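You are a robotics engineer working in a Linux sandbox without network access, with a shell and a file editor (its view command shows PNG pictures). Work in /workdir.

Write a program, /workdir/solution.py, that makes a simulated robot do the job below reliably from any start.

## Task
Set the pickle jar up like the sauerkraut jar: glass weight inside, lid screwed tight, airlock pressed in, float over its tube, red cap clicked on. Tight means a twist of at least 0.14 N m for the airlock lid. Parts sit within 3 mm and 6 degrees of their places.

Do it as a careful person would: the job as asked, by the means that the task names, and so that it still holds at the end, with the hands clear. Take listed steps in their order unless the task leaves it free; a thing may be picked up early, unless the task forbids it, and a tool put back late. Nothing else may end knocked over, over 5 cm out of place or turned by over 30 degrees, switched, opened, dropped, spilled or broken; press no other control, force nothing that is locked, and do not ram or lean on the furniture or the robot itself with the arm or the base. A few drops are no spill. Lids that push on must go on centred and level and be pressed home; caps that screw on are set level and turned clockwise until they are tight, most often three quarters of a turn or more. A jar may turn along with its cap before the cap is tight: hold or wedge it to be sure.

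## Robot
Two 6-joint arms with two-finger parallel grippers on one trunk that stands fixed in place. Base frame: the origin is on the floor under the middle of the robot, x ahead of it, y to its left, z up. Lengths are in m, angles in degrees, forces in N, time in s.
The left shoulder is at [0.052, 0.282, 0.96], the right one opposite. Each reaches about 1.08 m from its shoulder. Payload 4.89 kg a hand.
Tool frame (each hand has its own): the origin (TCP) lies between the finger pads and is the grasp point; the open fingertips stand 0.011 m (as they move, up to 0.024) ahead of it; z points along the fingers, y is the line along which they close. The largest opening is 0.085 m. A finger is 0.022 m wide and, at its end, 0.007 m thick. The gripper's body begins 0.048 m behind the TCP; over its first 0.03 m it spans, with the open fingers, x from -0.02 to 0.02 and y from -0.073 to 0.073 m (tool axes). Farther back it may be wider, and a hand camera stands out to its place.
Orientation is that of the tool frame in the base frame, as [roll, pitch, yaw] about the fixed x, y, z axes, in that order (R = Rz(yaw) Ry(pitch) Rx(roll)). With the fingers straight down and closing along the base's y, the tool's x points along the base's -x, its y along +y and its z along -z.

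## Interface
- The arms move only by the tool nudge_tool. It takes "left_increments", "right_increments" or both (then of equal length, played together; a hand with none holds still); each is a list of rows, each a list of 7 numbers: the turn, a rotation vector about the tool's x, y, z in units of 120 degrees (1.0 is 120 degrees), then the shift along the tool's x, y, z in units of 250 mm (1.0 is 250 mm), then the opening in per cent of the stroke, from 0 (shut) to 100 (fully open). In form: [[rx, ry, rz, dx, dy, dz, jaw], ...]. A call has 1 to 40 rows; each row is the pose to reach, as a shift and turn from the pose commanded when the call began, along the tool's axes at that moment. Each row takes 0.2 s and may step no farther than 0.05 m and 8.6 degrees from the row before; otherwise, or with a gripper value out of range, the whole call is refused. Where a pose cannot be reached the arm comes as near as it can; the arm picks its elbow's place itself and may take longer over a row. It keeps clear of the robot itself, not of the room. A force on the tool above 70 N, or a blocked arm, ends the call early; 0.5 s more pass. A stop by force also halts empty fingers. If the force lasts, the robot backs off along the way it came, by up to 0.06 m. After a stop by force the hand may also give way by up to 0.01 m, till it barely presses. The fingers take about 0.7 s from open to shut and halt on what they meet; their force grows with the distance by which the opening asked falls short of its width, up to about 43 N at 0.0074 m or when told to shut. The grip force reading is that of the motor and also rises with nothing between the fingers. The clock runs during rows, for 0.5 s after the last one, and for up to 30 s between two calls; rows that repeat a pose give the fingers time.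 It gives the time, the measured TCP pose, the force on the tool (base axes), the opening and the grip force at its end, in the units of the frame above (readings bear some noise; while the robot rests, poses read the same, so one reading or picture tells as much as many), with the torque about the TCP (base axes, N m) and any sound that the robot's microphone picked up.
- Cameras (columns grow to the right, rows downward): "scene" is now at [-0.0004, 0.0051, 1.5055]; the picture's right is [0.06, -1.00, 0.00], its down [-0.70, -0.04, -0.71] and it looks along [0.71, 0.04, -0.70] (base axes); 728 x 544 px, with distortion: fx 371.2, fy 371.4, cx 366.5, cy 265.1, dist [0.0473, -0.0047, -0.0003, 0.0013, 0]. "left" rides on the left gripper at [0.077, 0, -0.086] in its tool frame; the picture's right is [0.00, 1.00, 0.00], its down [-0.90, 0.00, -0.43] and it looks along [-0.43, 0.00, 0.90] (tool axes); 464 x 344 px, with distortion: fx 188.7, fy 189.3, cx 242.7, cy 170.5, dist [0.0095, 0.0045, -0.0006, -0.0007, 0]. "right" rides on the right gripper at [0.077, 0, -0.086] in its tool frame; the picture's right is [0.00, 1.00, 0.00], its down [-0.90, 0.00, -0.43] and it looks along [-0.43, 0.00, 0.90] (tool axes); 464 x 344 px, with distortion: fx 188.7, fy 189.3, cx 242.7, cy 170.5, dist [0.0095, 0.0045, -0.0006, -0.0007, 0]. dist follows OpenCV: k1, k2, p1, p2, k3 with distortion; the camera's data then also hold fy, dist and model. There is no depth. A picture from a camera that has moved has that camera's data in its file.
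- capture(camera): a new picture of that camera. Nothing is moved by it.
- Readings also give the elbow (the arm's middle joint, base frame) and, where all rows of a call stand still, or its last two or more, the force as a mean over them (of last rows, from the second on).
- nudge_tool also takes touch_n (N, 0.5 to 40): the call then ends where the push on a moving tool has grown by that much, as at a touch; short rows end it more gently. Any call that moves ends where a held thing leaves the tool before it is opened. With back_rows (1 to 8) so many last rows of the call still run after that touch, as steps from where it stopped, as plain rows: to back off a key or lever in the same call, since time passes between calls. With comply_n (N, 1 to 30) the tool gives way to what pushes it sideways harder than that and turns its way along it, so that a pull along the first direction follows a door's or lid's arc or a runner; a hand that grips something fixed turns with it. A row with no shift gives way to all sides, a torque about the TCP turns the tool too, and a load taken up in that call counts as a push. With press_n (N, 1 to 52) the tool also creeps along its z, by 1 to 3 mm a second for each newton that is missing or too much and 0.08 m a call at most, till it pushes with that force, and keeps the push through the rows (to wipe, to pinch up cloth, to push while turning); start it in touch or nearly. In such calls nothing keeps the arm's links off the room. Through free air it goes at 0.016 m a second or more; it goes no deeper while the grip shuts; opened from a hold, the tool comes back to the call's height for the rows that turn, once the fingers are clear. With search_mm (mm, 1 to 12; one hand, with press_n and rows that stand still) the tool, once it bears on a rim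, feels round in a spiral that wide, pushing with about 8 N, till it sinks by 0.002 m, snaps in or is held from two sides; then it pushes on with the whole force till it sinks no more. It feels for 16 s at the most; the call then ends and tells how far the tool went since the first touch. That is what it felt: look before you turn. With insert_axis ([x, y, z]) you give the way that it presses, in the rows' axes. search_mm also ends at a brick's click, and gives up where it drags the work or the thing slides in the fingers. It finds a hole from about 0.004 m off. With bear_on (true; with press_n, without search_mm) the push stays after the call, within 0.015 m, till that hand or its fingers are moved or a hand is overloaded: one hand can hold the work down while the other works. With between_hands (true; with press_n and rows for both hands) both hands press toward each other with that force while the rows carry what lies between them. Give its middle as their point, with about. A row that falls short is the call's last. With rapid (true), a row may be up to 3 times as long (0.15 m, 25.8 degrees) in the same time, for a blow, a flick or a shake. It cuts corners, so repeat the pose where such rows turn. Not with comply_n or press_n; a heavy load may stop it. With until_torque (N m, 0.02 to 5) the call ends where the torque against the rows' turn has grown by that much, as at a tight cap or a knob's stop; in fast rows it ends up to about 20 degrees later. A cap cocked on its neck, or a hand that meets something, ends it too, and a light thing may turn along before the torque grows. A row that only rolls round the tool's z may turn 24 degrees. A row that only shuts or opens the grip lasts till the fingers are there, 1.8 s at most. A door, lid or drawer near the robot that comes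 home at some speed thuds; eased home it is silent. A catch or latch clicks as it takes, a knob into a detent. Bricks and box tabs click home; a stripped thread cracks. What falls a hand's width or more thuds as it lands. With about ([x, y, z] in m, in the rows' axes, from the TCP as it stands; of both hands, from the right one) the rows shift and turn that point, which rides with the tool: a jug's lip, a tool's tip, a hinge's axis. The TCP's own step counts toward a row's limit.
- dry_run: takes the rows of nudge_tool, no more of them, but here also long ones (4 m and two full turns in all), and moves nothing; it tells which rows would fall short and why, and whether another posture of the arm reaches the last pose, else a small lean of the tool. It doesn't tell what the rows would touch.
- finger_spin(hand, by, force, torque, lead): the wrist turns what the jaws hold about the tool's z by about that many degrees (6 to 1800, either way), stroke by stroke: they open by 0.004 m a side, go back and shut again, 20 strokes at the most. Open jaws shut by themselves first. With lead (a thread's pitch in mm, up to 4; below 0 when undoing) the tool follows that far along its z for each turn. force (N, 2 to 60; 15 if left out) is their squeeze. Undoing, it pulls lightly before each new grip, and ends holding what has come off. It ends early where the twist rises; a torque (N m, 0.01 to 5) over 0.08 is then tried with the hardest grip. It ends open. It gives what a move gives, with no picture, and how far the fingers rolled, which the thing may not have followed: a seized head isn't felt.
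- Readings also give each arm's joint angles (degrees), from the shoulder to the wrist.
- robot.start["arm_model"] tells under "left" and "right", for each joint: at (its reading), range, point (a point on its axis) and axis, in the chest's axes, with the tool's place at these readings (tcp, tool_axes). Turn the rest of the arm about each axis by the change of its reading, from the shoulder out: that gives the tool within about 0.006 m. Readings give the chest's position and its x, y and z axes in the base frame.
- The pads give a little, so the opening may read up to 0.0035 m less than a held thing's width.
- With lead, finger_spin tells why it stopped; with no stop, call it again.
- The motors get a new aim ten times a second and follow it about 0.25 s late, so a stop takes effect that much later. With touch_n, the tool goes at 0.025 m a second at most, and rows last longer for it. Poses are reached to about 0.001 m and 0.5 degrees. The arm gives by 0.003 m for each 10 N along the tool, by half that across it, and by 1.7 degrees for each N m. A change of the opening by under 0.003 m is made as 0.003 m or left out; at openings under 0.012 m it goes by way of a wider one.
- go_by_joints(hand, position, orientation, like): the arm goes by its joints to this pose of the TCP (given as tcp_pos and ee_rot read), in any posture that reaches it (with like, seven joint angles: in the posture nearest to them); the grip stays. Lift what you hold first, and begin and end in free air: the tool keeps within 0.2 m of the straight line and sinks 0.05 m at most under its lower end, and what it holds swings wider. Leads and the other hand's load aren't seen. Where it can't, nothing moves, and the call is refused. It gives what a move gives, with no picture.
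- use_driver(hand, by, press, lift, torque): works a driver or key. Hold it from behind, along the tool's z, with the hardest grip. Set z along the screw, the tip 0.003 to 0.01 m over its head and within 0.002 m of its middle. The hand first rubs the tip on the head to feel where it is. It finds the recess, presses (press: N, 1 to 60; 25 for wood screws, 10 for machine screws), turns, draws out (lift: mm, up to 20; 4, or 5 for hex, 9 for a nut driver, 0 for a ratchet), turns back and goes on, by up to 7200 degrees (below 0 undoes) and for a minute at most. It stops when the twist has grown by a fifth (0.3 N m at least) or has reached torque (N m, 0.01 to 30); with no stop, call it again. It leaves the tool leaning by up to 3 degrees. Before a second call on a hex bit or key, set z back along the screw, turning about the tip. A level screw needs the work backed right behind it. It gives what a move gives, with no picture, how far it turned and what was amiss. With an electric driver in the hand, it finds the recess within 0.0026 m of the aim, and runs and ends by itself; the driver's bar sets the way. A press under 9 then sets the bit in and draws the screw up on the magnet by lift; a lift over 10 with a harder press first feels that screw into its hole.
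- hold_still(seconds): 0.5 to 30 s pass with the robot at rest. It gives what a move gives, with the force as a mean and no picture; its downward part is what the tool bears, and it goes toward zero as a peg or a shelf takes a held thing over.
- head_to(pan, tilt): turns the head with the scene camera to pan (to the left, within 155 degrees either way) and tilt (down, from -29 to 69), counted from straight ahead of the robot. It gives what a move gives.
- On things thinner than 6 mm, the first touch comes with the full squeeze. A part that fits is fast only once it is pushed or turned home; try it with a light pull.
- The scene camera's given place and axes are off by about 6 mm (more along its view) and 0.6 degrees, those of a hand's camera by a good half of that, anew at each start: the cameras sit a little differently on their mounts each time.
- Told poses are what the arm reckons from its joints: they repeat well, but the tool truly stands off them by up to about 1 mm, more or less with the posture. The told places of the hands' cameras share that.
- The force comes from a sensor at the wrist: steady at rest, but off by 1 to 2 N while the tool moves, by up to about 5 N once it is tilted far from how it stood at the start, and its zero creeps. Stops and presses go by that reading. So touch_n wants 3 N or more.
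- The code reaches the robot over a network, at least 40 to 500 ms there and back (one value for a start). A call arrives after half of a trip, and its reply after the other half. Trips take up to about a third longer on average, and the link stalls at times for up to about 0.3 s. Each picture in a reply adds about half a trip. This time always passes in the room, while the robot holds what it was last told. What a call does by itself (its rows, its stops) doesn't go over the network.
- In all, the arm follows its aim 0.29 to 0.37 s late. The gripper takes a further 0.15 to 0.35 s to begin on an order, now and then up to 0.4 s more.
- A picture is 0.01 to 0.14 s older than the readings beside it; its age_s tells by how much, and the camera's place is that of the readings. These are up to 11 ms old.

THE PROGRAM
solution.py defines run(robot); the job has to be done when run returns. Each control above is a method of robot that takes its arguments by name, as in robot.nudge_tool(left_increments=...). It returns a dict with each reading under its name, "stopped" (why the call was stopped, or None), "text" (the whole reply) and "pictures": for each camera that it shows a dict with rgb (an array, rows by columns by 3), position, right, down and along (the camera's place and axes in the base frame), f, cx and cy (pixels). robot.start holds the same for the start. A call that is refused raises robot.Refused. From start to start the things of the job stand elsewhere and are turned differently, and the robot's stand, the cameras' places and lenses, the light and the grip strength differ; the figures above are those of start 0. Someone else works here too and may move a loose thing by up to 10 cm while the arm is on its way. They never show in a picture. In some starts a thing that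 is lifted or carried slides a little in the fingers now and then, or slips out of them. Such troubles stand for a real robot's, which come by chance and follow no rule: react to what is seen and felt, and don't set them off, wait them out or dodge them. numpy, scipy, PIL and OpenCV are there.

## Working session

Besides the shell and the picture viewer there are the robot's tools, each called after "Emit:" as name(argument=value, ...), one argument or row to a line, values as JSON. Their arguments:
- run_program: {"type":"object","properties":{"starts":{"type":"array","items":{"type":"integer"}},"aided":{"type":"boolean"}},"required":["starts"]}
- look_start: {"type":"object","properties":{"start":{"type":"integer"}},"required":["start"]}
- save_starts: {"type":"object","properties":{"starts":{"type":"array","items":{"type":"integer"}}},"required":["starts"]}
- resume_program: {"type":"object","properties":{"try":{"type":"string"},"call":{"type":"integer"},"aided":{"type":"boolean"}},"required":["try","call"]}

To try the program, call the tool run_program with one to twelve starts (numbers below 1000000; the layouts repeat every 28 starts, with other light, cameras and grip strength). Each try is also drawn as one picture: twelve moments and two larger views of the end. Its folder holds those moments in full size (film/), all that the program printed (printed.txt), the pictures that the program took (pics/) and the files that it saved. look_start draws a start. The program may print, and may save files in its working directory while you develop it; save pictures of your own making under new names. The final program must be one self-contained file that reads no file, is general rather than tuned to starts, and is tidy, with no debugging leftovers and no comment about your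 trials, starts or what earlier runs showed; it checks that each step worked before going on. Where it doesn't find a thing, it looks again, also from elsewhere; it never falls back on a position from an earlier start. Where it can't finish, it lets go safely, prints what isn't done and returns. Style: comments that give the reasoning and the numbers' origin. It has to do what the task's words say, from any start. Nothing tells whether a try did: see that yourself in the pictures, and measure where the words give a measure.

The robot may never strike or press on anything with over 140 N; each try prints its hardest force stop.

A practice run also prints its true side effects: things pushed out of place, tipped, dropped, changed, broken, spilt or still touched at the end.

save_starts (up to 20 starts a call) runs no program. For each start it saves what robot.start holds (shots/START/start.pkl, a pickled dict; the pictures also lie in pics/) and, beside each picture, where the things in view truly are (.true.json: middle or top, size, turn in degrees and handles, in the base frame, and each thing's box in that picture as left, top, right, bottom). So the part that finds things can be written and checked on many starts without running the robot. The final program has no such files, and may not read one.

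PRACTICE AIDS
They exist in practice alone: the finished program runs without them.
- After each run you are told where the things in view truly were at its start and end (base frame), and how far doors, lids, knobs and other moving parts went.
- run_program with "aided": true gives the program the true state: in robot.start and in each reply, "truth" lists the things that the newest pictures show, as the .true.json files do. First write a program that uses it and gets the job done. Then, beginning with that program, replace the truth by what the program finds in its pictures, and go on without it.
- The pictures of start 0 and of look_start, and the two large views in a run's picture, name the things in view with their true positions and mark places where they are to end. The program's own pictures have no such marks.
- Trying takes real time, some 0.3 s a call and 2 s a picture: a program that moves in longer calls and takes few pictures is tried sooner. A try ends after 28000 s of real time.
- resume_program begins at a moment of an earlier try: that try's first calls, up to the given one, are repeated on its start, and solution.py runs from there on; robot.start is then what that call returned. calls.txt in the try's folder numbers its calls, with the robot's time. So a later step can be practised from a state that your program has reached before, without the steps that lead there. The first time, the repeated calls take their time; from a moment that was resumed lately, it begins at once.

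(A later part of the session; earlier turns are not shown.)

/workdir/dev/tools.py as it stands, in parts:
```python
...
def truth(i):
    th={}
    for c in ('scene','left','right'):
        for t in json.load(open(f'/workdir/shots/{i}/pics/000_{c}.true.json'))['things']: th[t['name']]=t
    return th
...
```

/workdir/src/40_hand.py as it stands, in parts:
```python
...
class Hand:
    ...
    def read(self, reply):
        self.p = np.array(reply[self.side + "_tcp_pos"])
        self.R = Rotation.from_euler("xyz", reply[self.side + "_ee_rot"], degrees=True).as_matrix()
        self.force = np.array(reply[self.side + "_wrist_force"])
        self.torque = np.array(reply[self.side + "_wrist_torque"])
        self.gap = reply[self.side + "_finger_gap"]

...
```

```bash
cd /workdir && cat summ.py dev/e3.py dev/e4.py dev/base.py; python3 summ.py; python3 -c "
import json;print(json.dumps(json.load(open('shots/0/pics/000_scene.true.json')))[:2500])"
```

```text
import json,pickle,glob
import numpy as np
for i in range(28):
    s=pickle.load(open(f'shots/{i}/start.pkl','rb'))
    th={}
    for c in ('scene','left','right'):
        for t in json.load(open(f'shots/{i}/pics/000_{c}.true.json'))['things']: th[t['name']]=t
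    print(i,s['left_tcp_pos'],s['left_ee_rot'],s['right_tcp_pos'],s['right_ee_rot'],s['head pan, tilt'], s['chest position'])
    for n in sorted(th):
        t=th[n]; print('   ',n.ljust(20),t['centre'],t['size'],t['yaw'],t['tilt'],t['foot_top_z'])
def run(robot):
    T = {t['name']: t for t in robot.start['truth']}
    L = Arm(robot,'left'); R = Arm(robot,'right'); A=(L,R)
    c=lambda n:np.array(T[n]['centre'])
    J=c('pickle jar')
    D=ori(-20,0)
    w=approach(robot,L,T,'glass weight',D,0.04,A)
    L.go([w[0],w[1],0.753+tip(0.018)],D,step=0.02); L.grip(0); L.say('grip')
    L.go([w[0],w[1],0.92],D); 
    L.go([J[0],J[1],0.92],D); 
    L.go([J[0],J[1],0.84],D,step=0.005,touch_n=4); 
    L.grip(0.028); L.go([J[0],J[1],0.95],D); 
    lid=approach(robot,L,T,'airlock lid',D,0.085,A,hi=0.95)
    L.go([lid[0],lid[1],0.743+tip(0.074)],D,step=0.02); L.grip(0); L.say('grip')
    L.go([lid[0],lid[1],0.91],D); 
    D=ori(130,0); J=c('pickle jar')
    L.go([J[0],J[1],0.91],D);  L.go([J[0],J[1],0.895],D)
    L.go([J[0],J[1],0.85],D,step=0.002,touch_n=4); L.say('touch')
    L.send([[0,0,10*i/120,0,0,0,0] for i in range(1,28)],press_n=10,until_torque=0.3); L.say('turn')
    T.update(tr(robot,['airlock lid','pickle jar']))
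    L.grip(0.085); L.send([[0,0,-22.5*i/120,0,0,0,100] for i in range(1,13)]); L.grip(0); L.say('regrip')
    for k in range(9):
        rep=L.send([[0,0,5*i/120,0,0,0,0] for i in range(1,7)],press_n=20,until_torque=0.3); L.say('turn')
        if rep['stopped']: break
    T.update(tr(robot,['airlock lid','pickle jar']))
    L.grip(0.085);L.go(L.p+[0,0,0.06]); snap(robot,'left','lid done',A)
    L.go([0.5,0.45,1.08],ori(0,0)); T.update(tr(robot,['airlock lid','pickle jar','glass weight']))
def run(robot):
    r0=robot.hold_still(seconds=0.5); robot.start.update(r0)
    T=tr(robot)
    L = Arm(robot,'left'); R = Arm(robot,'right'); A=(L,R)
    c=lambda n:np.array(T[n]['centre'])
    J=c('pickle jar')
    # airlock: camera on top, stem towards the camera side
    a=c('airlock'); yaw=T['airlock']['yaw']; s=Rz(yaw)@[1,0,0]
    R.go([0.6,-0.1,0.98],ori(-80,0)); R.go([0.6,-0.05,0.95],ori(yaw-180,-40)); R.say('x')
    Rt=ori(yaw-180,-40)
    a=approach(robot,R,T,'airlock',Rt,0.06,A,off=(0,0,0.06),hi=0.9)
    # the fingertip's lowest corner stays 3 mm over the table
    p=np.array([a[0],a[1],0.743+tip(0.035)*math.cos(math.radians(40))+0.011*math.sin(math.radians(40))])-0.018*s
    R.go(p,Rt,step=0.02); R.grip(0); R.say('grip')
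    c_in=R.R.T@(a-R.p); s_in=R.R.T@s; print('in hand',c_in,s_in)
    snap(robot,'right','air gripped',A)
    R.go(R.p+[0,0,0.2]); snap(robot,'right','air held',A)
    R.go([0.62,0.0,0.98],ori(-80,0)); Rt=ori(30,50); R.go([0.66,0.05,0.98],Rt); print(Rt@s_in)
    T.update(tr(robot,['airlock'],'right'))
    at=lambda z:np.array([J[0],J[1],z])-Rt@c_in
    R.go(at(0.945),Rt); R.go(at(0.940),Rt); see(robot,R,T,'air over',A); print(T['airlock'],T['airlock lid'])
    R.go(at(0.90),Rt,step=0.002,touch_n=4); R.say('touch');T.update(tr(robot,['airlock','pickle jar'],'right'))
    for k in range(14):
        R.send([[0,0,0,*(R.R.T@[0,0,-0.0015])/0.25,0]]*3); R.say('push')
        if R.F[2]>45: break
    T.update(tr(robot,['airlock','pickle jar'],'right'))
import math, pickle
import numpy as np, cv2
from scipy.spatial.transform import Rotation as Rot
np.set_printoptions(precision=4,suppress=True,linewidth=200)
def rpy(v): return Rot.from_euler('xyz', v, degrees=True).as_matrix()
def Rz(d): return Rot.from_euler('z', d, degrees=True).as_matrix()
def Ry(d): return Rot.from_euler('y', d, degrees=True).as_matrix()
def Rx(d): return Rot.from_euler('x', d, degrees=True).as_matrix()
DOWN = np.diag([-1., 1., -1.])
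def ori(yaw=0, tilt=0): return Rz(yaw) @ Ry(-tilt) @ DOWN
def tip(gap): return 0.011 + math.sqrt(0.0575**2-(gap/2-0.0055)**2)-0.044
def ik(side, p, R):
    p=np.array(p,float);R=np.array(R)
    if side=='left':
        M=np.diag([1.,-1,1]);p=M@p;R=M@R@M
    z=R[:,2];w=p-0.242*z-[0.06,-0.42,0.96]
    d=math.hypot(w[0],w[1]);q1=math.atan2(w[1],w[0])-math.asin(0.134/d)
    e=np.array([math.cos(q1),math.sin(q1),0]);n=np.array([-e[1],e[0],0])
    q6=math.acos(z@n);th=math.atan2(-z@e,-z[2]);u=math.cos(th)*e-[0,0,math.sin(th)]
    r=w@e-0.1*math.cos(th);h=w[2]+0.1*math.sin(th)
    c=(r*r+h*h-0.425**2-0.392**2)/(2*0.425*0.392)
    if c>1: return None
    q4=math.acos(c);q2=math.atan2(r,h)-math.atan2(0.392*math.sin(q4),0.425+0.392*c)
    q7=math.atan2(np.cross(-u,R[:,0])@z,-u@R[:,0])
    return np.degrees([q1,q2,0,q4,q2+q4-th,q6,q7])
class Arm:
    def __init__(s, robot, name):
        s.r = robot; s.n = name; s.take(robot.start); s.jaw = min(100,robot.start[name+'_finger_gap']/0.085*100)
    def take(s,rep):
        s.last=rep; s.p=np.array(rep[s.n+'_tcp_pos']); s.R=rpy(rep[s.n+'_ee_rot']); s.gap=rep[s.n+'_finger_gap']
        s.F=np.array(rep[s.n+'_wrist_force']); s.T=np.array(rep[s.n+'_wrist_torque']); s.gf=rep[s.n+'_grasp_force']; s.q=np.array(rep[s.n+'_joint angles'])
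        return rep
    def send(s,rows,**kw):
        rep = s.r.nudge_tool(**{s.n+'_increments': [[float(x) for x in r] for r in rows]}, **kw)
        s.take(rep)
        pass
        return rep
    def go(s, p=None, R=None, gap=None, step=0.04, ang=7.5, hold=0, **kw):
        p = s.p if p is None else np.array(p, float); R = s.R if R is None else R
        if gap is not None: s.jaw = gap/0.085*100
        if ik(s.n,p,R) is None: print('UNREACHABLE',p)
        dp = s.R.T @ (p - s.p); rv = Rot.from_matrix(s.R.T @ R).as_rotvec(degrees=True)
        n = max(1, int(math.ceil(max(np.linalg.norm(dp)/step, np.linalg.norm(rv)/ang))))
        rows=[[*(rv*k/n/120), *(dp*k/n/0.25), s.jaw] for k in range(1, n+1)]
        if n+hold > 40:
            s.send(rows[:40],**kw); return s.go(p,R,None,step,ang,hold,**kw)
        return s.send(rows+[rows[-1]]*hold,**kw)
    def grip(s,gap):
        s.jaw=gap/0.085*100
        return s.send([[0,0,0,0,0,0,s.jaw]]*3)
    def over(s,p,R,hi=0.98):
        hi=max(hi,p[2])
        if s.p[2]<hi-0.005: s.go([s.p[0],s.p[1],hi])
        s.go([p[0],p[1],hi],R); return s.go(p,R)
    def say(s,tag):
        print(tag,s.n,'p',s.p,s.last[s.n+'_ee_rot'],'F',s.F,'T',s.T,'gap',s.gap,'gf',s.gf, '|', ' ; '.join(l for l in s.last['text'].split('\n') if not l.startswith(('left_','right_','chest','head','left joints','right joints'))))
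LOG=[]
def snap(robot,cam,tag,arms=()):
    rep = robot.capture(camera=cam)
    LOG.append(dict(tag=tag,cam=cam,pic=rep['pictures'][cam],truth=rep.get('truth'),poses={a.n:(a.p.copy(),a.R.copy(),a.gap) for a in arms}))
    pickle.dump(LOG,open('log.pkl','wb'))
    return rep
def campose(target,dist,Rt):
    along = Rt @ np.array([-0.43,0,0.9029])
    return np.array(target) - along*dist - Rt @ np.array([0.077,0,-0.086])
def tr(robot,names=None,cam='scene'):
    rep=robot.capture(camera=cam); T={t['name']:t for t in rep['truth']}
    for n in names or []:
        if n in T: print('   truth',n,T[n]['centre'],'yaw',T[n]['yaw'],'tilt',T[n]['tilt'],T[n]['foot_top_z'])
        else: print('   truth',n,'not seen')
    return T
def see(robot,a,T,tag,arms):
    T.update({t['name']:t for t in snap(robot,a.n,tag,arms)['truth']})
def approach(robot,a,T,name,Rt,gap,arms,off=(0,0,0.06),hi=0.98):
    for k in range(3):
        c=np.array(T[name]['centre']); a.jaw=gap/0.085*100
        a.over(c+off,Rt,hi if k==0 else 0.85); see(robot,a,T,name+' pre',arms)
        if np.linalg.norm(c-T[name]['centre'])<0.003: return np.array(T[name]['centre'])
        print('moved',name,T[name])
0 [0.6435, 0.2522, 1.0387] [-179.9, 0.0, -180.0] [0.5075, -0.2378, 1.0828] [-180.0, 0.0, -180.0] [3.4, 44.6] [-0.0002, -0.0, 0.96]
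    airlock              [0.64, -0.026, 0.757] [0.035, 0.035, 0.086] 10.0 90 [0.74, 0.775]
    airlock cap          [0.627, -0.116, 0.746] [0.041, 0.041, 0.012] -49.0 0 [0.74, 0.752]
    airlock float        [0.866, -0.086, 0.763] [0.023, 0.023, 0.047] 7.0 0 [0.74, 0.787]
    airlock lid          [0.678, 0.143, 0.757] [0.074, 0.074, 0.034] 109.0 0 [0.74, 0.774]
    chew tower leaflet   [0.881, 0.53, 0.873] [0.42, 0.193, 0.265] 90.0 0 [0.74, 1.005]
    drying block         [0.79, -0.05, 0.754] [0.07, 0.07, 0.028] -90.0 0 [0.74, 0.768]
    glass weight         [0.663, 0.282, 0.754] [0.054, 0.054, 0.028] 21.0 0 [0.74, 0.768]
    pickle jar           [0.798, 0.128, 0.803] [0.082, 0.082, 0.126] -58.0 0 [0.74, 0.866]
1 [0.6264, 0.15, 1.0721] [-180.0, 0.0, -180.0] [0.6191, -0.4423, 1.0837] [-180.0, -0.1, -180.0] [-7.8, 43.1] [-0.0002, -0.0002, 0.96]
    airlock              [0.689, -0.205, 0.757] [0.035, 0.035, 0.086] -31.0 90 [0.74, 0.775]
    airlock cap          [0.737, -0.103, 0.746] [0.041, 0.041, 0.012] -32.0 0 [0.74, 0.752]
    airlock float        [0.672, -0.115, 0.763] [0.023, 0.023, 0.047] 108.0 0 [0.74, 0.787]
    airlock lid          [0.776, 0.088, 0.757] [0.074, 0.074, 0.034] 7.0 0 [0.74, 0.774]
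    glass weight         [0.996, 0.107, 0.754] [0.054, 0.054, 0.028] 117.0 0 [0.74, 0.768]
    pickle jar           [0.858, -0.04, 0.803] [0.082, 0.082, 0.126] 81.0 0 [0.74, 0.866]
2 [0.5362, 0.2542, 1.1134] [-180.0, 0.0, 180.0] [0.5807, -0.1996, 1.0839] [-180.0, 0.0, -180.0] [8.9, 41.7] [-0.0, 0.0, 0.96]
    airlock              [0.773, -0.02, 0.757] [0.035, 0.035, 0.086] 79.0 90 [0.74, 0.775]
    airlock cap          [0.726, 0.079, 0.746] [0.041, 0.041, 0.012] -23.0 0 [0.74, 0.752]
    airlock float        [0.901, 0.202, 0.763] [0.023, 0.023, 0.047] 113.0 0 [0.74, 0.787]
    airlock lid          [0.791, 0.231, 0.757] [0.074, 0.074, 0.034] -127.0 0 [0.74, 0.774]
    glass weight         [1.001, 0.18, 0.754] [0.054, 0.054, 0.028] -166.0 0 [0.74, 0.768]
    pickle jar           [0.887, 0.11, 0.803] [0.082, 0.082, 0.126] 103.0 0 [0.74, 0.866]
3 [0.6237, 0.35, 1.0478] [180.0, 0.0, -180.0] [0.5888, -0.1123, 1.0754] [-180.0, 0.0, 179.9] [15.4, 44.0] [-0.0001, 0.0001, 0.9601]
    airlock              [0.842, 0.225, 0.757] [0.035, 0.035, 0.086] -79.0 90 [0.74, 0.775]
    airlock cap          [0.759, 0.004, 0.746] [0.041, 0.041, 0.012] 143.0 0 [0.74, 0.752]
    airlock float        [0.939, 0.068, 0.763] [0.023, 0.023, 0.047] -54.0 0 [0.74, 0.787]
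    airlock lid          [0.723, 0.27, 0.757] [0.074, 0.074, 0.034] -17.0 0 [0.74, 0.774]
    drying block         [0.84, 0.0, 0.754] [0.07, 0.07, 0.028] -90.0 0 [0.74, 0.768]
    glass weight         [0.893, 0.16, 0.754] [0.054, 0.054, 0.028] 124.0 0 [0.74, 0.768]
    pickle jar           [0.815, 0.112, 0.803] [0.082, 0.082, 0.126] 119.0 0 [0.74, 0.866]
4 [0.6156, 0.3021, 1.067] [180.0, 0.0, -180.0] [0.6151, -0.297, 1.0413] [180.0, 0.0, 180.0] [-8.3, 41.4] [-0.0, 0.0, 0.9599]
    airlock              [0.867, -0.22, 0.757] [0.035, 0.035, 0.086] -3.0 90 [0.74, 0.775]
    airlock cap          [0.973, -0.058, 0.746] [0.041, 0.041, 0.012] -9.0 0 [0.74, 0.752]
    airlock float        [0.814, -0.062, 0.763] [0.023, 0.023, 0.047] 106.0 0 [0.74, 0.787]
    airlock lid          [0.792, -0.143, 0.757] [0.074, 0.074, 0.034] -6.0 0 [0.74, 0.774]
    drying block         [0.89, -0.15, 0.754] [0.07, 0.07, 0.028] -90.0 0 [0.74, 0.768]
    glass weight         [0.996, 0.096, 0.754] [0.054, 0.054, 0.028] -162.0 0 [0.74, 0.768]
    pickle jar           [0.767, 0.078, 0.803] [0.082, 0.082, 0.126] -38.0 0 [0.74, 0.866]
5 [0.6087, 0.2154, 1.1085] [180.0, 0.0, -180.0] [0.6255, -0.2402, 1.0802] [179.9, 0.1, -179.9] [5.4, 43.2] [0.0001, -0.0001, 0.96]
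    airlock              [0.982, -0.057, 0.757] [0.035, 0.035, 0.086] 61.0 90 [0.74, 0.775]
    airlock cap          [0.733, -0.094, 0.746] [0.041, 0.041, 0.012] 49.0 0 [0.74, 0.752]
    airlock float        [0.739, 0.099, 0.763] [0.023, 0.023, 0.047] 2.0 0 [0.74, 0.787]
    airlock lid          [0.753, 0.313, 0.757] [0.074, 0.074, 0.034] 73.0 0 [0.74, 0.774]
    glass weight         [0.879, 0.182, 0.754] [0.054, 0.054, 0.028] 98.0 0 [0.74, 0.768]
    pickle jar           [0.78, 0.018, 0.803] [0.082, 0.082, 0.126] 100.0 0 [0.74, 0.866]
6 [0.6419, 0.3639, 1.1239] [-180.0, 0.0, -180.0] [0.5307, -0.1807, 1.0403] [179.9, 0.1, -180.0] [6.1, 36.4] [-0.0002, -0.0001, 0.96]
    airlock              [0.724, 0.085, 0.757] [0.035, 0.035, 0.086] 98.0 90 [0.74, 0.775]
    airlock cap          [0.969, 0.087, 0.746] [0.041, 0.041, 0.012] -162.0 0 [0.74, 0.752]
    airlock float        [0.762, -0.024, 0.763] [0.023, 0.023, 0.047] 167.0 0 [0.74, 0.787]
    airlock lid          [0.778, 0.267, 0.757] [0.074, 0.074, 0.034] 107.0 0 [0.74, 0.774]
    glass weight         [0.776, 0.437, 0.754] [0.054, 0.054, 0.028] -133.0 0 [0.74, 0.768]
    pickle jar           [0.946, 0.24, 0.803] [0.082, 0.082, 0.126] -171.0 0 [0.74, 0.866]
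7 [0.6592, 0.3557, 1.0734] [180.0, 0.1, 180.0] [0.5202, -0.2076, 1.0926] [179.9, 0.0, 180.0] [0.4, 38.6] [-0.0001, 0.0001, 0.9598]
    airlock              [0.554, -0.071, 0.757] [0.035, 0.035, 0.086] 40.0 90 [0.74, 0.775]
    airlock cap          [0.753, 0.082, 0.746] [0.041, 0.041, 0.012] -166.0 0 [0.74, 0.752]
    airlock float        [0.653, 0.083, 0.763] [0.023, 0.023, 0.047] 61.0 0 [0.74, 0.787]
    airlock lid          [0.812, 0.25, 0.757] [0.074, 0.074, 0.034] 106.0 0 [0.74, 0.774]
    chew tower leaflet   [0.831, 0.53, 0.873] [0.42, 0.193, 0.265] 90.0 0 [0.74, 1.005]
    drying block         [0.74, -0.05, 0.754] [0.07, 0.07, 0.028] -90.0 0 [0.74, 0.768]
    glass weight         [0.588, 0.085, 0.754] [0.054, 0.054, 0.028] -164.0 0 [0.74, 0.768]
    pickle jar           [0.876, 0.075, 0.803] [0.082, 0.082, 0.126] 175.0 0 [0.74, 0.866]
8 [0.5457, 0.367, 1.1001] [-180.0, 0.0, -180.0] [0.5719, -0.1633, 1.089] [-180.0, -0.1, -180.0] [12.9, 46.2] [-0.0, 0.0001, 0.96]
    airlock              [0.611, 0.122, 0.757] [0.035, 0.035, 0.086] -166.0 90 [0.74, 0.775]
    airlock cap          [0.711, 0.09, 0.746] [0.041, 0.041, 0.012] 178.0 0 [0.74, 0.752]
    airlock float        [0.734, 0.196, 0.763] [0.023, 0.023, 0.047] -57.0 0 [0.74, 0.787]
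    airlock lid          [0.758, 0.285, 0.757] [0.074, 0.074, 0.034] -152.0 0 [0.74, 0.774]
    glass weight         [0.897, 0.273, 0.754] [0.054, 0.054, 0.028] -180.0 0 [0.74, 0.768]
    pickle jar           [0.811, 0.17, 0.803] [0.082, 0.082, 0.126] -172.0 0 [0.74, 0.866]
9 [0.6166, 0.289, 1.0596] [180.0, 0.1, -179.9] [0.511, -0.2324, 1.0988] [-179.9, 0.0, -179.9] [5.5, 52.3] [0.0, -0.0, 0.96]
    airlock              [0.44, 0.074, 0.757] [0.035, 0.035, 0.086] -72.0 90 [0.74, 0.775]
    airlock cap          [0.475, 0.099, 0.746] [0.041, 0.041, 0.012] 107.0 0 [0.74, 0.752]
    airlock float        [0.73, -0.094, 0.763] [0.023, 0.023, 0.047] 144.0 0 [0.74, 0.787]
    airlock lid          [0.657, 0.217, 0.757] [0.074, 0.074, 0.034] 69.0 0 [0.74, 0.774]
    drying block         [0.559, -0.064, 0.754] [0.07, 0.07, 0.028] -135.0 0 [0.74, 0.768]
    glass weight         [0.48, -0.024, 0.754] [0.054, 0.054, 0.028] 124.0 0 [0.74, 0.768]
    pickle jar           [0.638, 0.051, 0.803] [0.082, 0.082, 0.126] -126.0 0 [0.74, 0.866]
    sauerkraut jar       [0.714, -0.191, 0.849] [0.082, 0.082, 0.217] -135.0 0 [0.74, 0.957]
10 [0.5832, 0.3362, 1.1316] [180.0, 0.1, 180.0] [0.5307, -0.1822, 1.0684] [180.0, 0.0, -180.0] [-0.5, 46.4] [0.0, -0.0, 0.9602]
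    airlock              [0.982, 0.189, 0.757] [0.035, 0.035, 0.086] 123.0 90 [0.74, 0.775]
    airlock cap          [0.749, 0.015, 0.746] [0.041, 0.041, 0.012] 105.0 0 [0.74, 0.752]
    airlock float        [0.76, -0.052, 0.763] [0.023, 0.023, 0.047] 112.0 0 [0.74, 0.787]
    airlock lid          [0.81, 0.286, 0.757] [0.074, 0.074, 0.034] -35.0 0 [0.74, 0.774]
    glass weight         [0.963, 0.288, 0.754] [0.054, 0.054, 0.028] 79.0 0 [0.74, 0.768]
    pickle jar           [0.859, 0.151, 0.803] [0.082, 0.082, 0.126] 34.0 0 [0.74, 0.866]
11 [0.5412, 0.301, 1.0422] [180.0, 0.0, 179.9] [0.5354, -0.1675, 1.1196] [180.0, -0.1, 179.9] [6.0, 45.2] [-0.0001, -0.0, 0.96]
    airlock              [0.705, 0.091, 0.757] [0.035, 0.035, 0.086] 113.0 90 [0.74, 0.775]
    airlock cap          [0.856, 0.262, 0.746] [0.041, 0.041, 0.012] 30.0 0 [0.74, 0.752]
    airlock float        [0.791, 0.287, 0.763] [0.023, 0.023, 0.047] -102.0 0 [0.74, 0.787]
    airlock lid          [0.808, 0.16, 0.757] [0.074, 0.074, 0.034] -54.0 0 [0.74, 0.774]
    glass weight         [0.681, 0.237, 0.754] [0.054, 0.054, 0.028] 118.0 0 [0.74, 0.768]
    pickle jar           [0.675, -0.028, 0.803] [0.082, 0.082, 0.126] -20.0 0 [0.74, 0.866]
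12 [0.5228, 0.3058, 1.0468] [-180.0, 0.0, 179.9] [0.6801, -0.2581, 1.0591] [180.0, 0.0, -180.0] [1.5, 43.3] [-0.0, -0.0001, 0.9599]
    airlock              [0.658, -0.03, 0.757] [0.035, 0.035, 0.086] -174.0 90 [0.74, 0.775]
    airlock cap          [0.943, -0.109, 0.746] [0.041, 0.041, 0.012] -139.0 0 [0.74, 0.752]
    airlock float        [0.699, 0.082, 0.763] [0.023, 0.023, 0.047] -85.0 0 [0.74, 0.787]
    airlock lid          [0.729, 0.208, 0.757] [0.074, 0.074, 0.034] -76.0 0 [0.74, 0.774]
    drying block         [0.84, -0.05, 0.754] [0.07, 0.07, 0.028] -90.0 0 [0.74, 0.768]
    glass weight         [0.829, 0.216, 0.754] [0.054, 0.054, 0.028] -145.0 0 [0.74, 0.768]
    pickle jar           [0.857, 0.072, 0.803] [0.082, 0.082, 0.126] -29.0 0 [0.74, 0.866]
13 [0.6855, 0.4071, 1.0704] [-180.0, 0.0, 180.0] [0.5286, -0.1864, 1.0912] [-180.0, 0.0, 180.0] [23.8, 46.3] [-0.0, 0.0001, 0.9601]
    airlock              [0.872, -0.044, 0.757] [0.035, 0.035, 0.086] -16.0 90 [0.74, 0.775]
    airlock cap          [0.775, -0.008, 0.746] [0.041, 0.041, 0.012] -123.0 0 [0.74, 0.752]
    airlock float        [0.704, 0.032, 0.763] [0.023, 0.023, 0.047] 28.0 0 [0.74, 0.787]
    airlock lid          [0.622, -0.062, 0.757] [0.074, 0.074, 0.034] 142.0 0 [0.74, 0.774]
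    chew tower leaflet   [0.881, 0.43, 0.873] [0.42, 0.193, 0.265] 90.0 0 [0.74, 1.005]
    glass weight         [0.652, 0.188, 0.754] [0.054, 0.054, 0.028] 78.0 0 [0.74, 0.768]
    pickle jar           [0.774, 0.133, 0.803] [0.082, 0.082, 0.126] 162.0 0 [0.74, 0.866]
14 [0.5302, 0.1818, 1.0301] [180.0, 0.0, -180.0] [0.6357, -0.2991, 1.0698] [180.0, 0.0, -180.0] [2.6, 43.2] [0.0001, -0.0001, 0.96]
    airlock              [0.837, -0.116, 0.757] [0.035, 0.035, 0.086] -164.0 90 [0.74, 0.775]
    airlock cap          [0.881, -0.038, 0.746] [0.041, 0.041, 0.012] 46.0 0 [0.74, 0.752]
    airlock float        [0.747, 0.066, 0.763] [0.023, 0.023, 0.047] 156.0 0 [0.74, 0.787]
    airlock lid          [0.796, 0.232, 0.757] [0.074, 0.074, 0.034] 141.0 0 [0.74, 0.774]
    drying block         [0.8, -0.061, 0.754] [0.07, 0.07, 0.028] -92.0 0 [0.74, 0.768]
    glass weight         [0.643, 0.033, 0.754] [0.054, 0.054, 0.028] -48.0 0 [0.74, 0.768]
    pickle jar           [0.882, 0.063, 0.803] [0.082, 0.082, 0.126] -174.0 0 [0.74, 0.866]
15 [0.5257, 0.2818, 1.0757] [180.0, 0.0, 180.0] [0.5777, -0.1649, 1.0495] [179.9, 0.0, -180.0] [9.7, 38.6] [-0.0, 0.0, 0.9598]
    airlock              [0.752, -0.081, 0.757] [0.035, 0.035, 0.086] -8.0 90 [0.74, 0.775]
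    airlock cap          [0.605, -0.137, 0.746] [0.041, 0.041, 0.012] 40.0 0 [0.74, 0.752]
    airlock float        [0.625, -0.034, 0.763] [0.023, 0.023, 0.047] 38.0 0 [0.74, 0.787]
    airlock lid          [0.578, 0.191, 0.757] [0.074, 0.074, 0.034] 23.0 0 [0.74, 0.774]
    drying block         [0.725, -0.134, 0.754] [0.07, 0.07, 0.028] -105.0 0 [0.74, 0.768]
    glass weight         [0.728, 0.029, 0.754] [0.054, 0.054, 0.028] 112.0 0 [0.74, 0.768]
    pickle jar           [0.7, 0.135, 0.803] [0.082, 0.082, 0.126] 175.0 0 [0.74, 0.866]
    sauerkraut jar       [0.94, -0.08, 0.849] [0.082, 0.082, 0.217] -90.0 0 [0.74, 0.957]
16 [0.5489, 0.3534, 1.096] [180.0, 0.0, 180.0] [0.6271, -0.1723, 1.0419] [180.0, 0.0, 179.9] [6.8, 43.1] [0.0002, 0.0001, 0.96]
    airlock              [0.68, -0.072, 0.757] [0.035, 0.035, 0.086] -143.0 90 [0.74, 0.775]
    airlock cap          [0.775, 0.257, 0.746] [0.041, 0.041, 0.012] -111.0 0 [0.74, 0.752]
    airlock float        [0.79, 0.112, 0.763] [0.023, 0.023, 0.047] 170.0 0 [0.74, 0.787]
    airlock lid          [0.665, 0.128, 0.757] [0.074, 0.074, 0.034] -13.0 0 [0.74, 0.774]
    drying block         [0.79, 0.0, 0.754] [0.07, 0.07, 0.028] -90.0 0 [0.74, 0.768]
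    glass weight         [0.911, 0.293, 0.754] [0.054, 0.054, 0.028] -20.0 0 [0.74, 0.768]
    pickle jar           [0.918, 0.162, 0.803] [0.082, 0.082, 0.126] -22.0 0 [0.74, 0.866]
17 [0.6183, 0.4644, 1.1109] [-180.0, 0.0, 180.0] [0.5508, -0.1063, 1.0562] [179.9, 0.0, 179.9] [28.3, 38.9] [-0.0001, 0.0, 0.96]
    airlock              [0.824, 0.012, 0.757] [0.035, 0.035, 0.086] 6.0 90 [0.74, 0.775]
    airlock cap          [0.694, 0.103, 0.746] [0.041, 0.041, 0.012] 103.0 0 [0.74, 0.752]
    airlock float        [0.916, 0.099, 0.763] [0.023, 0.023, 0.047] 151.0 0 [0.74, 0.787]
    airlock lid          [0.653, -0.066, 0.757] [0.074, 0.074, 0.034] 19.0 0 [0.74, 0.774]
    chew tower leaflet   [0.881, 0.53, 0.873] [0.42, 0.193, 0.265] 90.0 0 [0.74, 1.005]
    drying block         [0.79, -0.05, 0.754] [0.07, 0.07, 0.028] -90.0 0 [0.74, 0.768]
    glass weight         [0.898, 0.18, 0.754] [0.054, 0.054, 0.028] 159.0 0 [0.74, 0.768]
    pickle jar           [0.676, 0.331, 0.803] [0.082, 0.082, 0.126] 57.0 0 [0.74, 0.866]
18 [0.4715, 0.4229, 1.087] [180.0, 0.0, 180.0] [0.4724, -0.0366, 1.1003] [-180.0, 0.1, -179.9] [15.1, 40.8] [-0.0, 0.0001, 0.9598]
    airlock              [0.81, 0.335, 0.757] [0.035, 0.035, 0.086] 158.0 90 [0.74, 0.775]
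    airlock cap          [0.813, 0.105, 0.746] [0.041, 0.041, 0.012] -167.0 0 [0.74, 0.752]
    airlock float        [0.759, 0.098, 0.763] [0.023, 0.023, 0.047] 164.0 0 [0.74, 0.787]
    airlock lid          [0.759, 0.196, 0.757] [0.074, 0.074, 0.034] 60.0 0 [0.74, 0.774]
    glass weight         [0.953, 0.152, 0.754] [0.054, 0.054, 0.028] 92.0 0 [0.74, 0.768]
    pickle jar           [0.896, 0.295, 0.803] [0.082, 0.082, 0.126] 23.0 0 [0.74, 0.866]
19 [0.5665, 0.2639, 1.0892] [180.0, 0.0, 180.0] [0.5599, -0.2171, 1.1269] [-180.0, 0.0, -180.0] [12.9, 45.3] [0.0, -0.0001, 0.9601]
    airlock              [0.794, -0.044, 0.757] [0.035, 0.035, 0.086] 9.0 90 [0.74, 0.775]
    airlock cap          [0.683, 0.243, 0.746] [0.041, 0.041, 0.012] -34.0 0 [0.74, 0.752]
    airlock float        [0.814, 0.136, 0.763] [0.023, 0.023, 0.047] 107.0 0 [0.74, 0.787]
    airlock lid          [0.667, 0.345, 0.757] [0.074, 0.074, 0.034] 165.0 0 [0.74, 0.774]
    glass weight         [0.777, 0.241, 0.754] [0.054, 0.054, 0.028] -161.0 0 [0.74, 0.768]
    pickle jar           [0.698, 0.123, 0.803] [0.082, 0.082, 0.126] -109.0 0 [0.74, 0.866]
20 [0.6206, 0.24, 1.0318] [-180.0, 0.0, -180.0] [0.5418, -0.2912, 1.0644] [-180.0, 0.0, 180.0] [-9.7, 49.6] [-0.0001, -0.0001, 0.9601]
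    airlock              [0.798, -0.182, 0.757] [0.035, 0.035, 0.086] -79.0 90 [0.74, 0.775]
    airlock cap          [0.609, -0.157, 0.746] [0.041, 0.041, 0.012] 94.0 0 [0.74, 0.752]
    airlock float        [0.832, 0.085, 0.763] [0.023, 0.023, 0.047] 175.0 0 [0.74, 0.787]
    airlock lid          [0.678, 0.174, 0.757] [0.074, 0.074, 0.034] -21.0 0 [0.74, 0.774]
    chew tower leaflet   [0.881, 0.43, 0.873] [0.42, 0.193, 0.265] 90.0 0 [0.74, 1.005]
    drying block         [0.736, -0.187, 0.754] [0.07, 0.07, 0.028] -90.0 0 [0.74, 0.768]
    glass weight         [0.904, 0.032, 0.754] [0.054, 0.054, 0.028] 50.0 0 [0.74, 0.768]
    pickle jar           [0.678, -0.062, 0.803] [0.082, 0.082, 0.126] -21.0 0 [0.74, 0.866]
21 [0.5797, 0.4329, 1.0368] [180.0, 0.0, 180.0] [0.5312, -0.1798, 1.1168] [179.9, 0.1, 179.9] [17.3, 41.7] [-0.0001, 0.0002, 0.9599]
    airlock              [0.872, 0.146, 0.757] [0.035, 0.035, 0.086] 21.0 90 [0.74, 0.775]
    airlock cap          [0.959, 0.069, 0.746] [0.041, 0.041, 0.012] 152.0 0 [0.74, 0.752]
    airlock float        [0.835, 0.069, 0.763] [0.023, 0.023, 0.047] -179.0 0 [0.74, 0.787]
    airlock lid          [0.769, 0.292, 0.757] [0.074, 0.074, 0.034] 0.0 0 [0.74, 0.774]
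    glass weight         [1.023, 0.193, 0.754] [0.054, 0.054, 0.028] -6.0 0 [0.74, 0.768]
    pickle jar           [0.728, 0.165, 0.803] [0.082, 0.082, 0.126] 97.0 0 [0.74, 0.866]
22 [0.6473, 0.3897, 1.1254] [-179.9, 0.0, 180.0] [0.5449, -0.1333, 1.0583] [-179.9, 0.0, -179.9] [3.9, 43.4] [0.0001, 0.0003, 0.96]
    airlock              [0.707, -0.004, 0.757] [0.035, 0.035, 0.086] -153.0 90 [0.74, 0.775]
    airlock cap          [0.976, 0.012, 0.746] [0.041, 0.041, 0.012] 141.0 0 [0.74, 0.752]
    airlock float        [0.82, 0.276, 0.763] [0.023, 0.023, 0.047] 152.0 0 [0.74, 0.787]
    airlock lid          [1.026, 0.149, 0.757] [0.074, 0.074, 0.034] -2.0 0 [0.74, 0.774]
    glass weight         [0.841, 0.198, 0.754] [0.054, 0.054, 0.028] -170.0 0 [0.74, 0.768]
    pickle jar           [0.796, 0.106, 0.803] [0.082, 0.082, 0.126] -93.0 0 [0.74, 0.866]
23 [0.5155, 0.2217, 1.0727] [-179.9, 0.1, -180.0] [0.5314, -0.1777, 1.1147] [179.9, 0.1, 179.9] [9.6, 42.0] [-0.0001, 0.0, 0.9598]
    airlock              [0.876, -0.041, 0.757] [0.035, 0.035, 0.086] -119.0 90 [0.74, 0.775]
    airlock cap          [0.788, -0.102, 0.746] [0.041, 0.041, 0.012] -22.0 0 [0.74, 0.752]
    airlock float        [0.71, -0.002, 0.763] [0.023, 0.023, 0.047] -125.0 0 [0.74, 0.787]
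    airlock lid          [0.754, 0.215, 0.757] [0.074, 0.074, 0.034] 29.0 0 [0.74, 0.774]
    glass weight         [0.869, 0.26, 0.754] [0.054, 0.054, 0.028] 113.0 0 [0.74, 0.768]
    pickle jar           [0.887, 0.104, 0.803] [0.082, 0.082, 0.126] 120.0 0 [0.74, 0.866]
24 [0.6745, 0.3365, 1.0324] [180.0, 0.0, -180.0] [0.6778, -0.3079, 1.0727] [-180.0, 0.1, 179.9] [1.2, 44.9] [0.0002, -0.0001, 0.96]
    airlock              [0.884, -0.021, 0.757] [0.035, 0.035, 0.086] -2.0 90 [0.74, 0.775]
    airlock cap          [0.844, 0.202, 0.746] [0.041, 0.041, 0.012] 42.0 0 [0.74, 0.752]
    airlock float        [0.833, 0.267, 0.763] [0.023, 0.023, 0.047] 69.0 0 [0.74, 0.787]
    airlock lid          [0.687, 0.104, 0.757] [0.074, 0.074, 0.034] -77.0 0 [0.74, 0.774]
    chew tower leaflet   [0.931, 0.53, 0.873] [0.42, 0.193, 0.265] 90.0 0 [0.74, 1.005]
    drying block         [0.892, -0.083, 0.754] [0.07, 0.07, 0.028] -79.0 0 [0.74, 0.768]
    glass weight         [0.841, 0.106, 0.754] [0.054, 0.054, 0.028] -111.0 0 [0.74, 0.768]
    pickle jar           [0.723, -0.058, 0.803] [0.082, 0.082, 0.126] -138.0 0 [0.74, 0.866]
25 [0.5513, 0.2538, 1.0882] [-179.9, 0.1, -180.0] [0.5819, -0.1494, 1.0314] [180.0, 0.0, -180.0] [7.8, 42.8] [-0.0001, 0.0001, 0.9598]
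    airlock              [0.772, -0.023, 0.757] [0.035, 0.035, 0.086] -104.0 90 [0.74, 0.775]
    airlock cap          [0.81, -0.095, 0.746] [0.041, 0.041, 0.012] 93.0 0 [0.74, 0.752]
    airlock float        [0.749, -0.113, 0.763] [0.023, 0.023, 0.047] 49.0 0 [0.74, 0.787]
    airlock lid          [0.814, 0.1, 0.757] [0.074, 0.074, 0.034] -112.0 0 [0.74, 0.774]
    drying block         [0.89, -0.05, 0.754] [0.07, 0.07, 0.028] -90.0 0 [0.74, 0.768]
    glass weight         [0.917, 0.068, 0.754] [0.054, 0.054, 0.028] 90.0 0 [0.74, 0.768]
    pickle jar           [0.788, 0.231, 0.803] [0.082, 0.082, 0.126] -29.0 0 [0.74, 0.866]
26 [0.5984, 0.3158, 1.0787] [-180.0, -0.1, 180.0] [0.5197, -0.2095, 1.0684] [180.0, 0.0, 179.9] [15.4, 46.6] [0.0, -0.0, 0.9599]
    airlock              [0.62, -0.037, 0.757] [0.035, 0.035, 0.086] -105.0 90 [0.74, 0.775]
    airlock cap          [0.794, 0.291, 0.746] [0.041, 0.041, 0.012] 57.0 0 [0.74, 0.752]
    airlock float        [0.891, 0.026, 0.763] [0.023, 0.023, 0.047] 62.0 0 [0.74, 0.787]
    airlock lid          [0.966, 0.231, 0.757] [0.074, 0.074, 0.034] 72.0 0 [0.74, 0.774]
    glass weight         [0.635, 0.281, 0.754] [0.054, 0.054, 0.028] 137.0 0 [0.74, 0.768]
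    pickle jar           [0.74, 0.141, 0.803] [0.082, 0.082, 0.126] 133.0 0 [0.74, 0.866]
27 [0.5468, 0.2397, 1.1173] [180.0, 0.0, -180.0] [0.5936, -0.2869, 1.0999] [180.0, 0.0, -180.0] [-0.4, 42.7] [-0.0001, -0.0001, 0.9599]
    airlock              [0.73, -0.079, 0.757] [0.035, 0.035, 0.086] -105.0 90 [0.74, 0.775]
    airlock cap          [0.691, 0.066, 0.746] [0.041, 0.041, 0.012] 166.0 0 [0.74, 0.752]
    airlock float        [0.674, -0.05, 0.763] [0.023, 0.023, 0.047] 90.0 0 [0.74, 0.787]
    airlock lid          [0.759, 0.195, 0.757] [0.074, 0.074, 0.034] -133.0 0 [0.74, 0.774]
    glass weight         [0.874, 0.235, 0.754] [0.054, 0.054, 0.028] 49.0 0 [0.74, 0.768]
    pickle jar           [0.897, 0.095, 0.803] [0.082, 0.082, 0.126] 99.0 0 [0.74, 0.866]
{"time_s": 0.0, "things": [{"name": "pickle jar", "centre": [0.798, 0.128, 0.803], "size": [0.082, 0.082, 0.126], "yaw": -58.0, "tilt": 0, "foot_top_z": [0.74, 0.866], "box": [326, 214, 357, 263]}, {"name": "glass weight", "centre": [0.663, 0.282, 0.754], "size": [0.054, 0.054, 0.028], "yaw": 21.0, "tilt": 0, "foot_top_z": [0.74, 0.768], "box": [270, 277, 291, 294]}, {"name": "airlock float", "centre": [0.866, -0.086, 0.763], "size": [0.023, 0.023, 0.047], "yaw": 7.0, "tilt": 0, "foot_top_z": [0.74, 0.787], "box": [411, 229, 420, 245]}, {"name": "airlock lid", "centre": [0.678, 0.143, 0.757], "size": [0.074, 0.074, 0.034], "yaw": 109.0, "tilt": 0, "foot_top_z": [0.74, 0.774], "box": [318, 271, 346, 295]}, {"name": "airlock", "centre": [0.64, -0.026, 0.757], "size": [0.035, 0.035, 0.086], "yaw": 10.0, "tilt": 90, "foot_top_z": [0.74, 0.775], "box": [386, 281, 404, 311]}, {"name": "airlock cap", "centre": [0.627, -0.116, 0.746], "size": [0.041, 0.041, 0.012], "yaw": -49.0, "tilt": 0, "foot_top_z": [0.74, 0.752], "box":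 [421, 295, 437, 310]}, {"name": "chew tower leaflet", "centre": [0.881, 0.53, 0.873], "size": [0.42, 0.193, 0.265], "yaw": 90.0, "tilt": 0, "foot_top_z": [0.74, 1.005], "box": [99, 161, 291, 255]}, {"name": "drying block", "centre": [0.79, -0.05, 0.754], "size": [0.07, 0.07, 0.028], "yaw": -90.0, "tilt": 0, "foot_top_z": [0.74, 0.768], "box": [391, 244, 416, 268]}]}
```

View /workdir/start0/pics/000_scene.png

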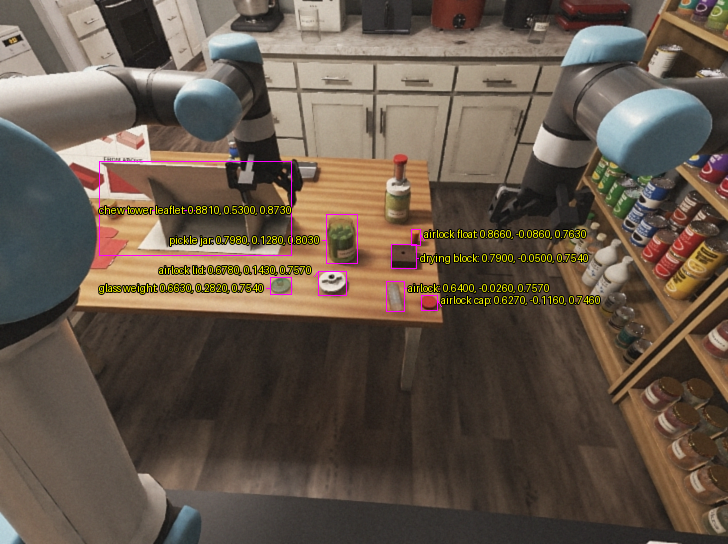

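```bash
cd /workdir && cat > dev/data.py <<'E'
import pickle,glob,sys,numpy as np
sys.path.insert(0,'/workdir/dev')
from tools import *
def survey(i):
    f=[g for g in glob.glob(f'/workdir/runs/*_start{i}/log.pkl') if g.split('/')[-2][:3] in('009','010','011','012')][0]
    return pickle.load(open(f,'rb'))
def alltruth(i):
    T=truth(i)
    for e in survey(i):
        for t in e['truth'] or []: T[t['name']]=t
    return T
def load(pattern='/workdir/src/*.py'):
    import types
    m=types.ModuleType('S'); src=''
    for f in sorted(glob.glob(pattern)):
        exec(compile(open(f).read(),f,'exec'),m.__dict__)
    return m
E
python3 - <<'E'
import sys; sys.path.insert(0,'dev')
from data import *
for i in range(28):
    T=alltruth(i); T0=truth(i)
    print(i,[(n[:5],T[n]['centre'][:2],T[n]['yaw']) for n in ('drying block','sauerkraut jar','chew tower leaflet') if n in T],[n for n in T if n not in T0 and n not in ('drying block','sauerkraut jar','chew tower leaflet')],[n for n in T0 if T0[n]['centre']!=T[n]['centre']])
E
cat runs/010_start0/printed.txt | head -30; ls runs/010_start0
```

```text
0 [('dryin', [0.79, -0.05], -90.0), ('sauer', [0.99, -0.03], -90.0), ('chew ', [0.881, 0.53], 90.0)] [] []
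1 [('dryin', [0.84, -0.15], -90.0), ('sauer', [1.04, -0.13], -90.0), ('chew ', [0.931, 0.43], 90.0)] [] []
2 [('dryin', [0.84, 0.0], -90.0), ('sauer', [1.04, 0.02], -90.0)] [] []
3 [('dryin', [0.84, 0.0], -90.0), ('sauer', [1.04, 0.02], -90.0)] [] []
4 [('dryin', [0.89, -0.15], -90.0), ('sauer', [1.09, -0.13], -90.0), ('chew ', [0.981, 0.43], 90.0)] [] []
5 [('dryin', [0.89, -0.05], -90.0), ('sauer', [1.09, -0.03], -90.0), ('chew ', [0.981, 0.53], 90.0)] [] []
6 [('dryin', [0.89, 0.05], -90.0), ('sauer', [1.09, 0.07], -90.0)] [] []
7 [('dryin', [0.74, -0.05], -90.0), ('sauer', [0.94, -0.03], -90.0), ('chew ', [0.831, 0.53], 90.0)] [] []
8 [('dryin', [0.79, 0.05], -90.0), ('sauer', [0.99, 0.07], -90.0)] [] []
9 [('dryin', [0.559, -0.064], -135.0), ('sauer', [0.714, -0.191], -135.0), ('chew ', [1.033, 0.282], 45.0)] [] []
10 [('dryin', [0.89, 0.0], -90.0), ('sauer', [1.09, 0.02], -90.0)] [] []
11 [('dryin', [0.84, 0.0], -90.0), ('sauer', [1.04, 0.02], -90.0)] [] []
12 [('dryin', [0.84, -0.05], -90.0), ('sauer', [1.04, -0.03], -90.0), ('chew ', [0.931, 0.53], 90.0)] [] []
13 [('dryin', [0.839, -0.101], -90.0), ('sauer', [0.99, -0.13], -90.0), ('chew ', [0.881, 0.43], 90.0)] ['knurled nut'] []
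14 [('dryin', [0.8, -0.061], -92.0), ('sauer', [0.99, -0.03], -90.0), ('chew ', [0.881, 0.53], 90.0)] [] []
15 [('dryin', [0.725, -0.134], -105.0), ('sauer', [0.94, -0.08], -90.0), ('chew ', [0.831, 0.48], 90.0)] ['knurled nut'] []
16 [('dryin', [0.79, 0.0], -90.0), ('sauer', [0.99, 0.02], -90.0)] [] []
17 [('dryin', [0.79, -0.05], -90.0), ('sauer', [0.99, -0.03], -90.0), ('chew ', [0.881, 0.53], 90.0)] [] []
18 [('dryin', [0.89, 0.05], -90.0), ('sauer', [1.09, 0.07], -90.0)] [] []
19 [('dryin', [0.816, 0.021], -107.0), ('sauer', [0.94, 0.02], -90.0)] [] []
20 [('dryin', [0.736, -0.187], -90.0), ('sauer', [0.99, -0.13], -90.0), ('chew ', [0.881, 0.43], 90.0)] ['knurled nut'] []
21 [('dryin', [0.89, -0.05], -90.0), ('sauer', [1.09, -0.03], -90.0), ('chew ', [0.981, 0.53], 90.0)] [] []
22 [('dryin', [0.89, 0.0], -90.0), ('sauer', [1.09, 0.02], -90.0)] [] []
23 [('dryin', [0.932, -0.068], -110.0), ('sauer', [1.09, -0.03], -90.0), ('chew ', [0.981, 0.53], 90.0)] [] []
24 [('dryin', [0.892, -0.083], -79.0), ('sauer', [1.04, -0.03], -90.0), ('chew ', [0.931, 0.53], 90.0)] [] []
25 [('dryin', [0.89, -0.05], -90.0), ('sauer', [1.09, -0.03], -90.0), ('chew ', [0.981, 0.53], 90.0)] [] []
26 [('dryin', [0.79, 0.0], -90.0), ('sauer', [0.99, 0.02], -90.0)] [] []
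27 [('dryin', [0.84, -0.05], -90.0), ('sauer', [1.04, -0.03], -90.0), ('chew ', [0.931, 0.53], 90.0)] [] []
calls.txt
film
film.png
log.pkl
pics
printed.txt
solution.py
```

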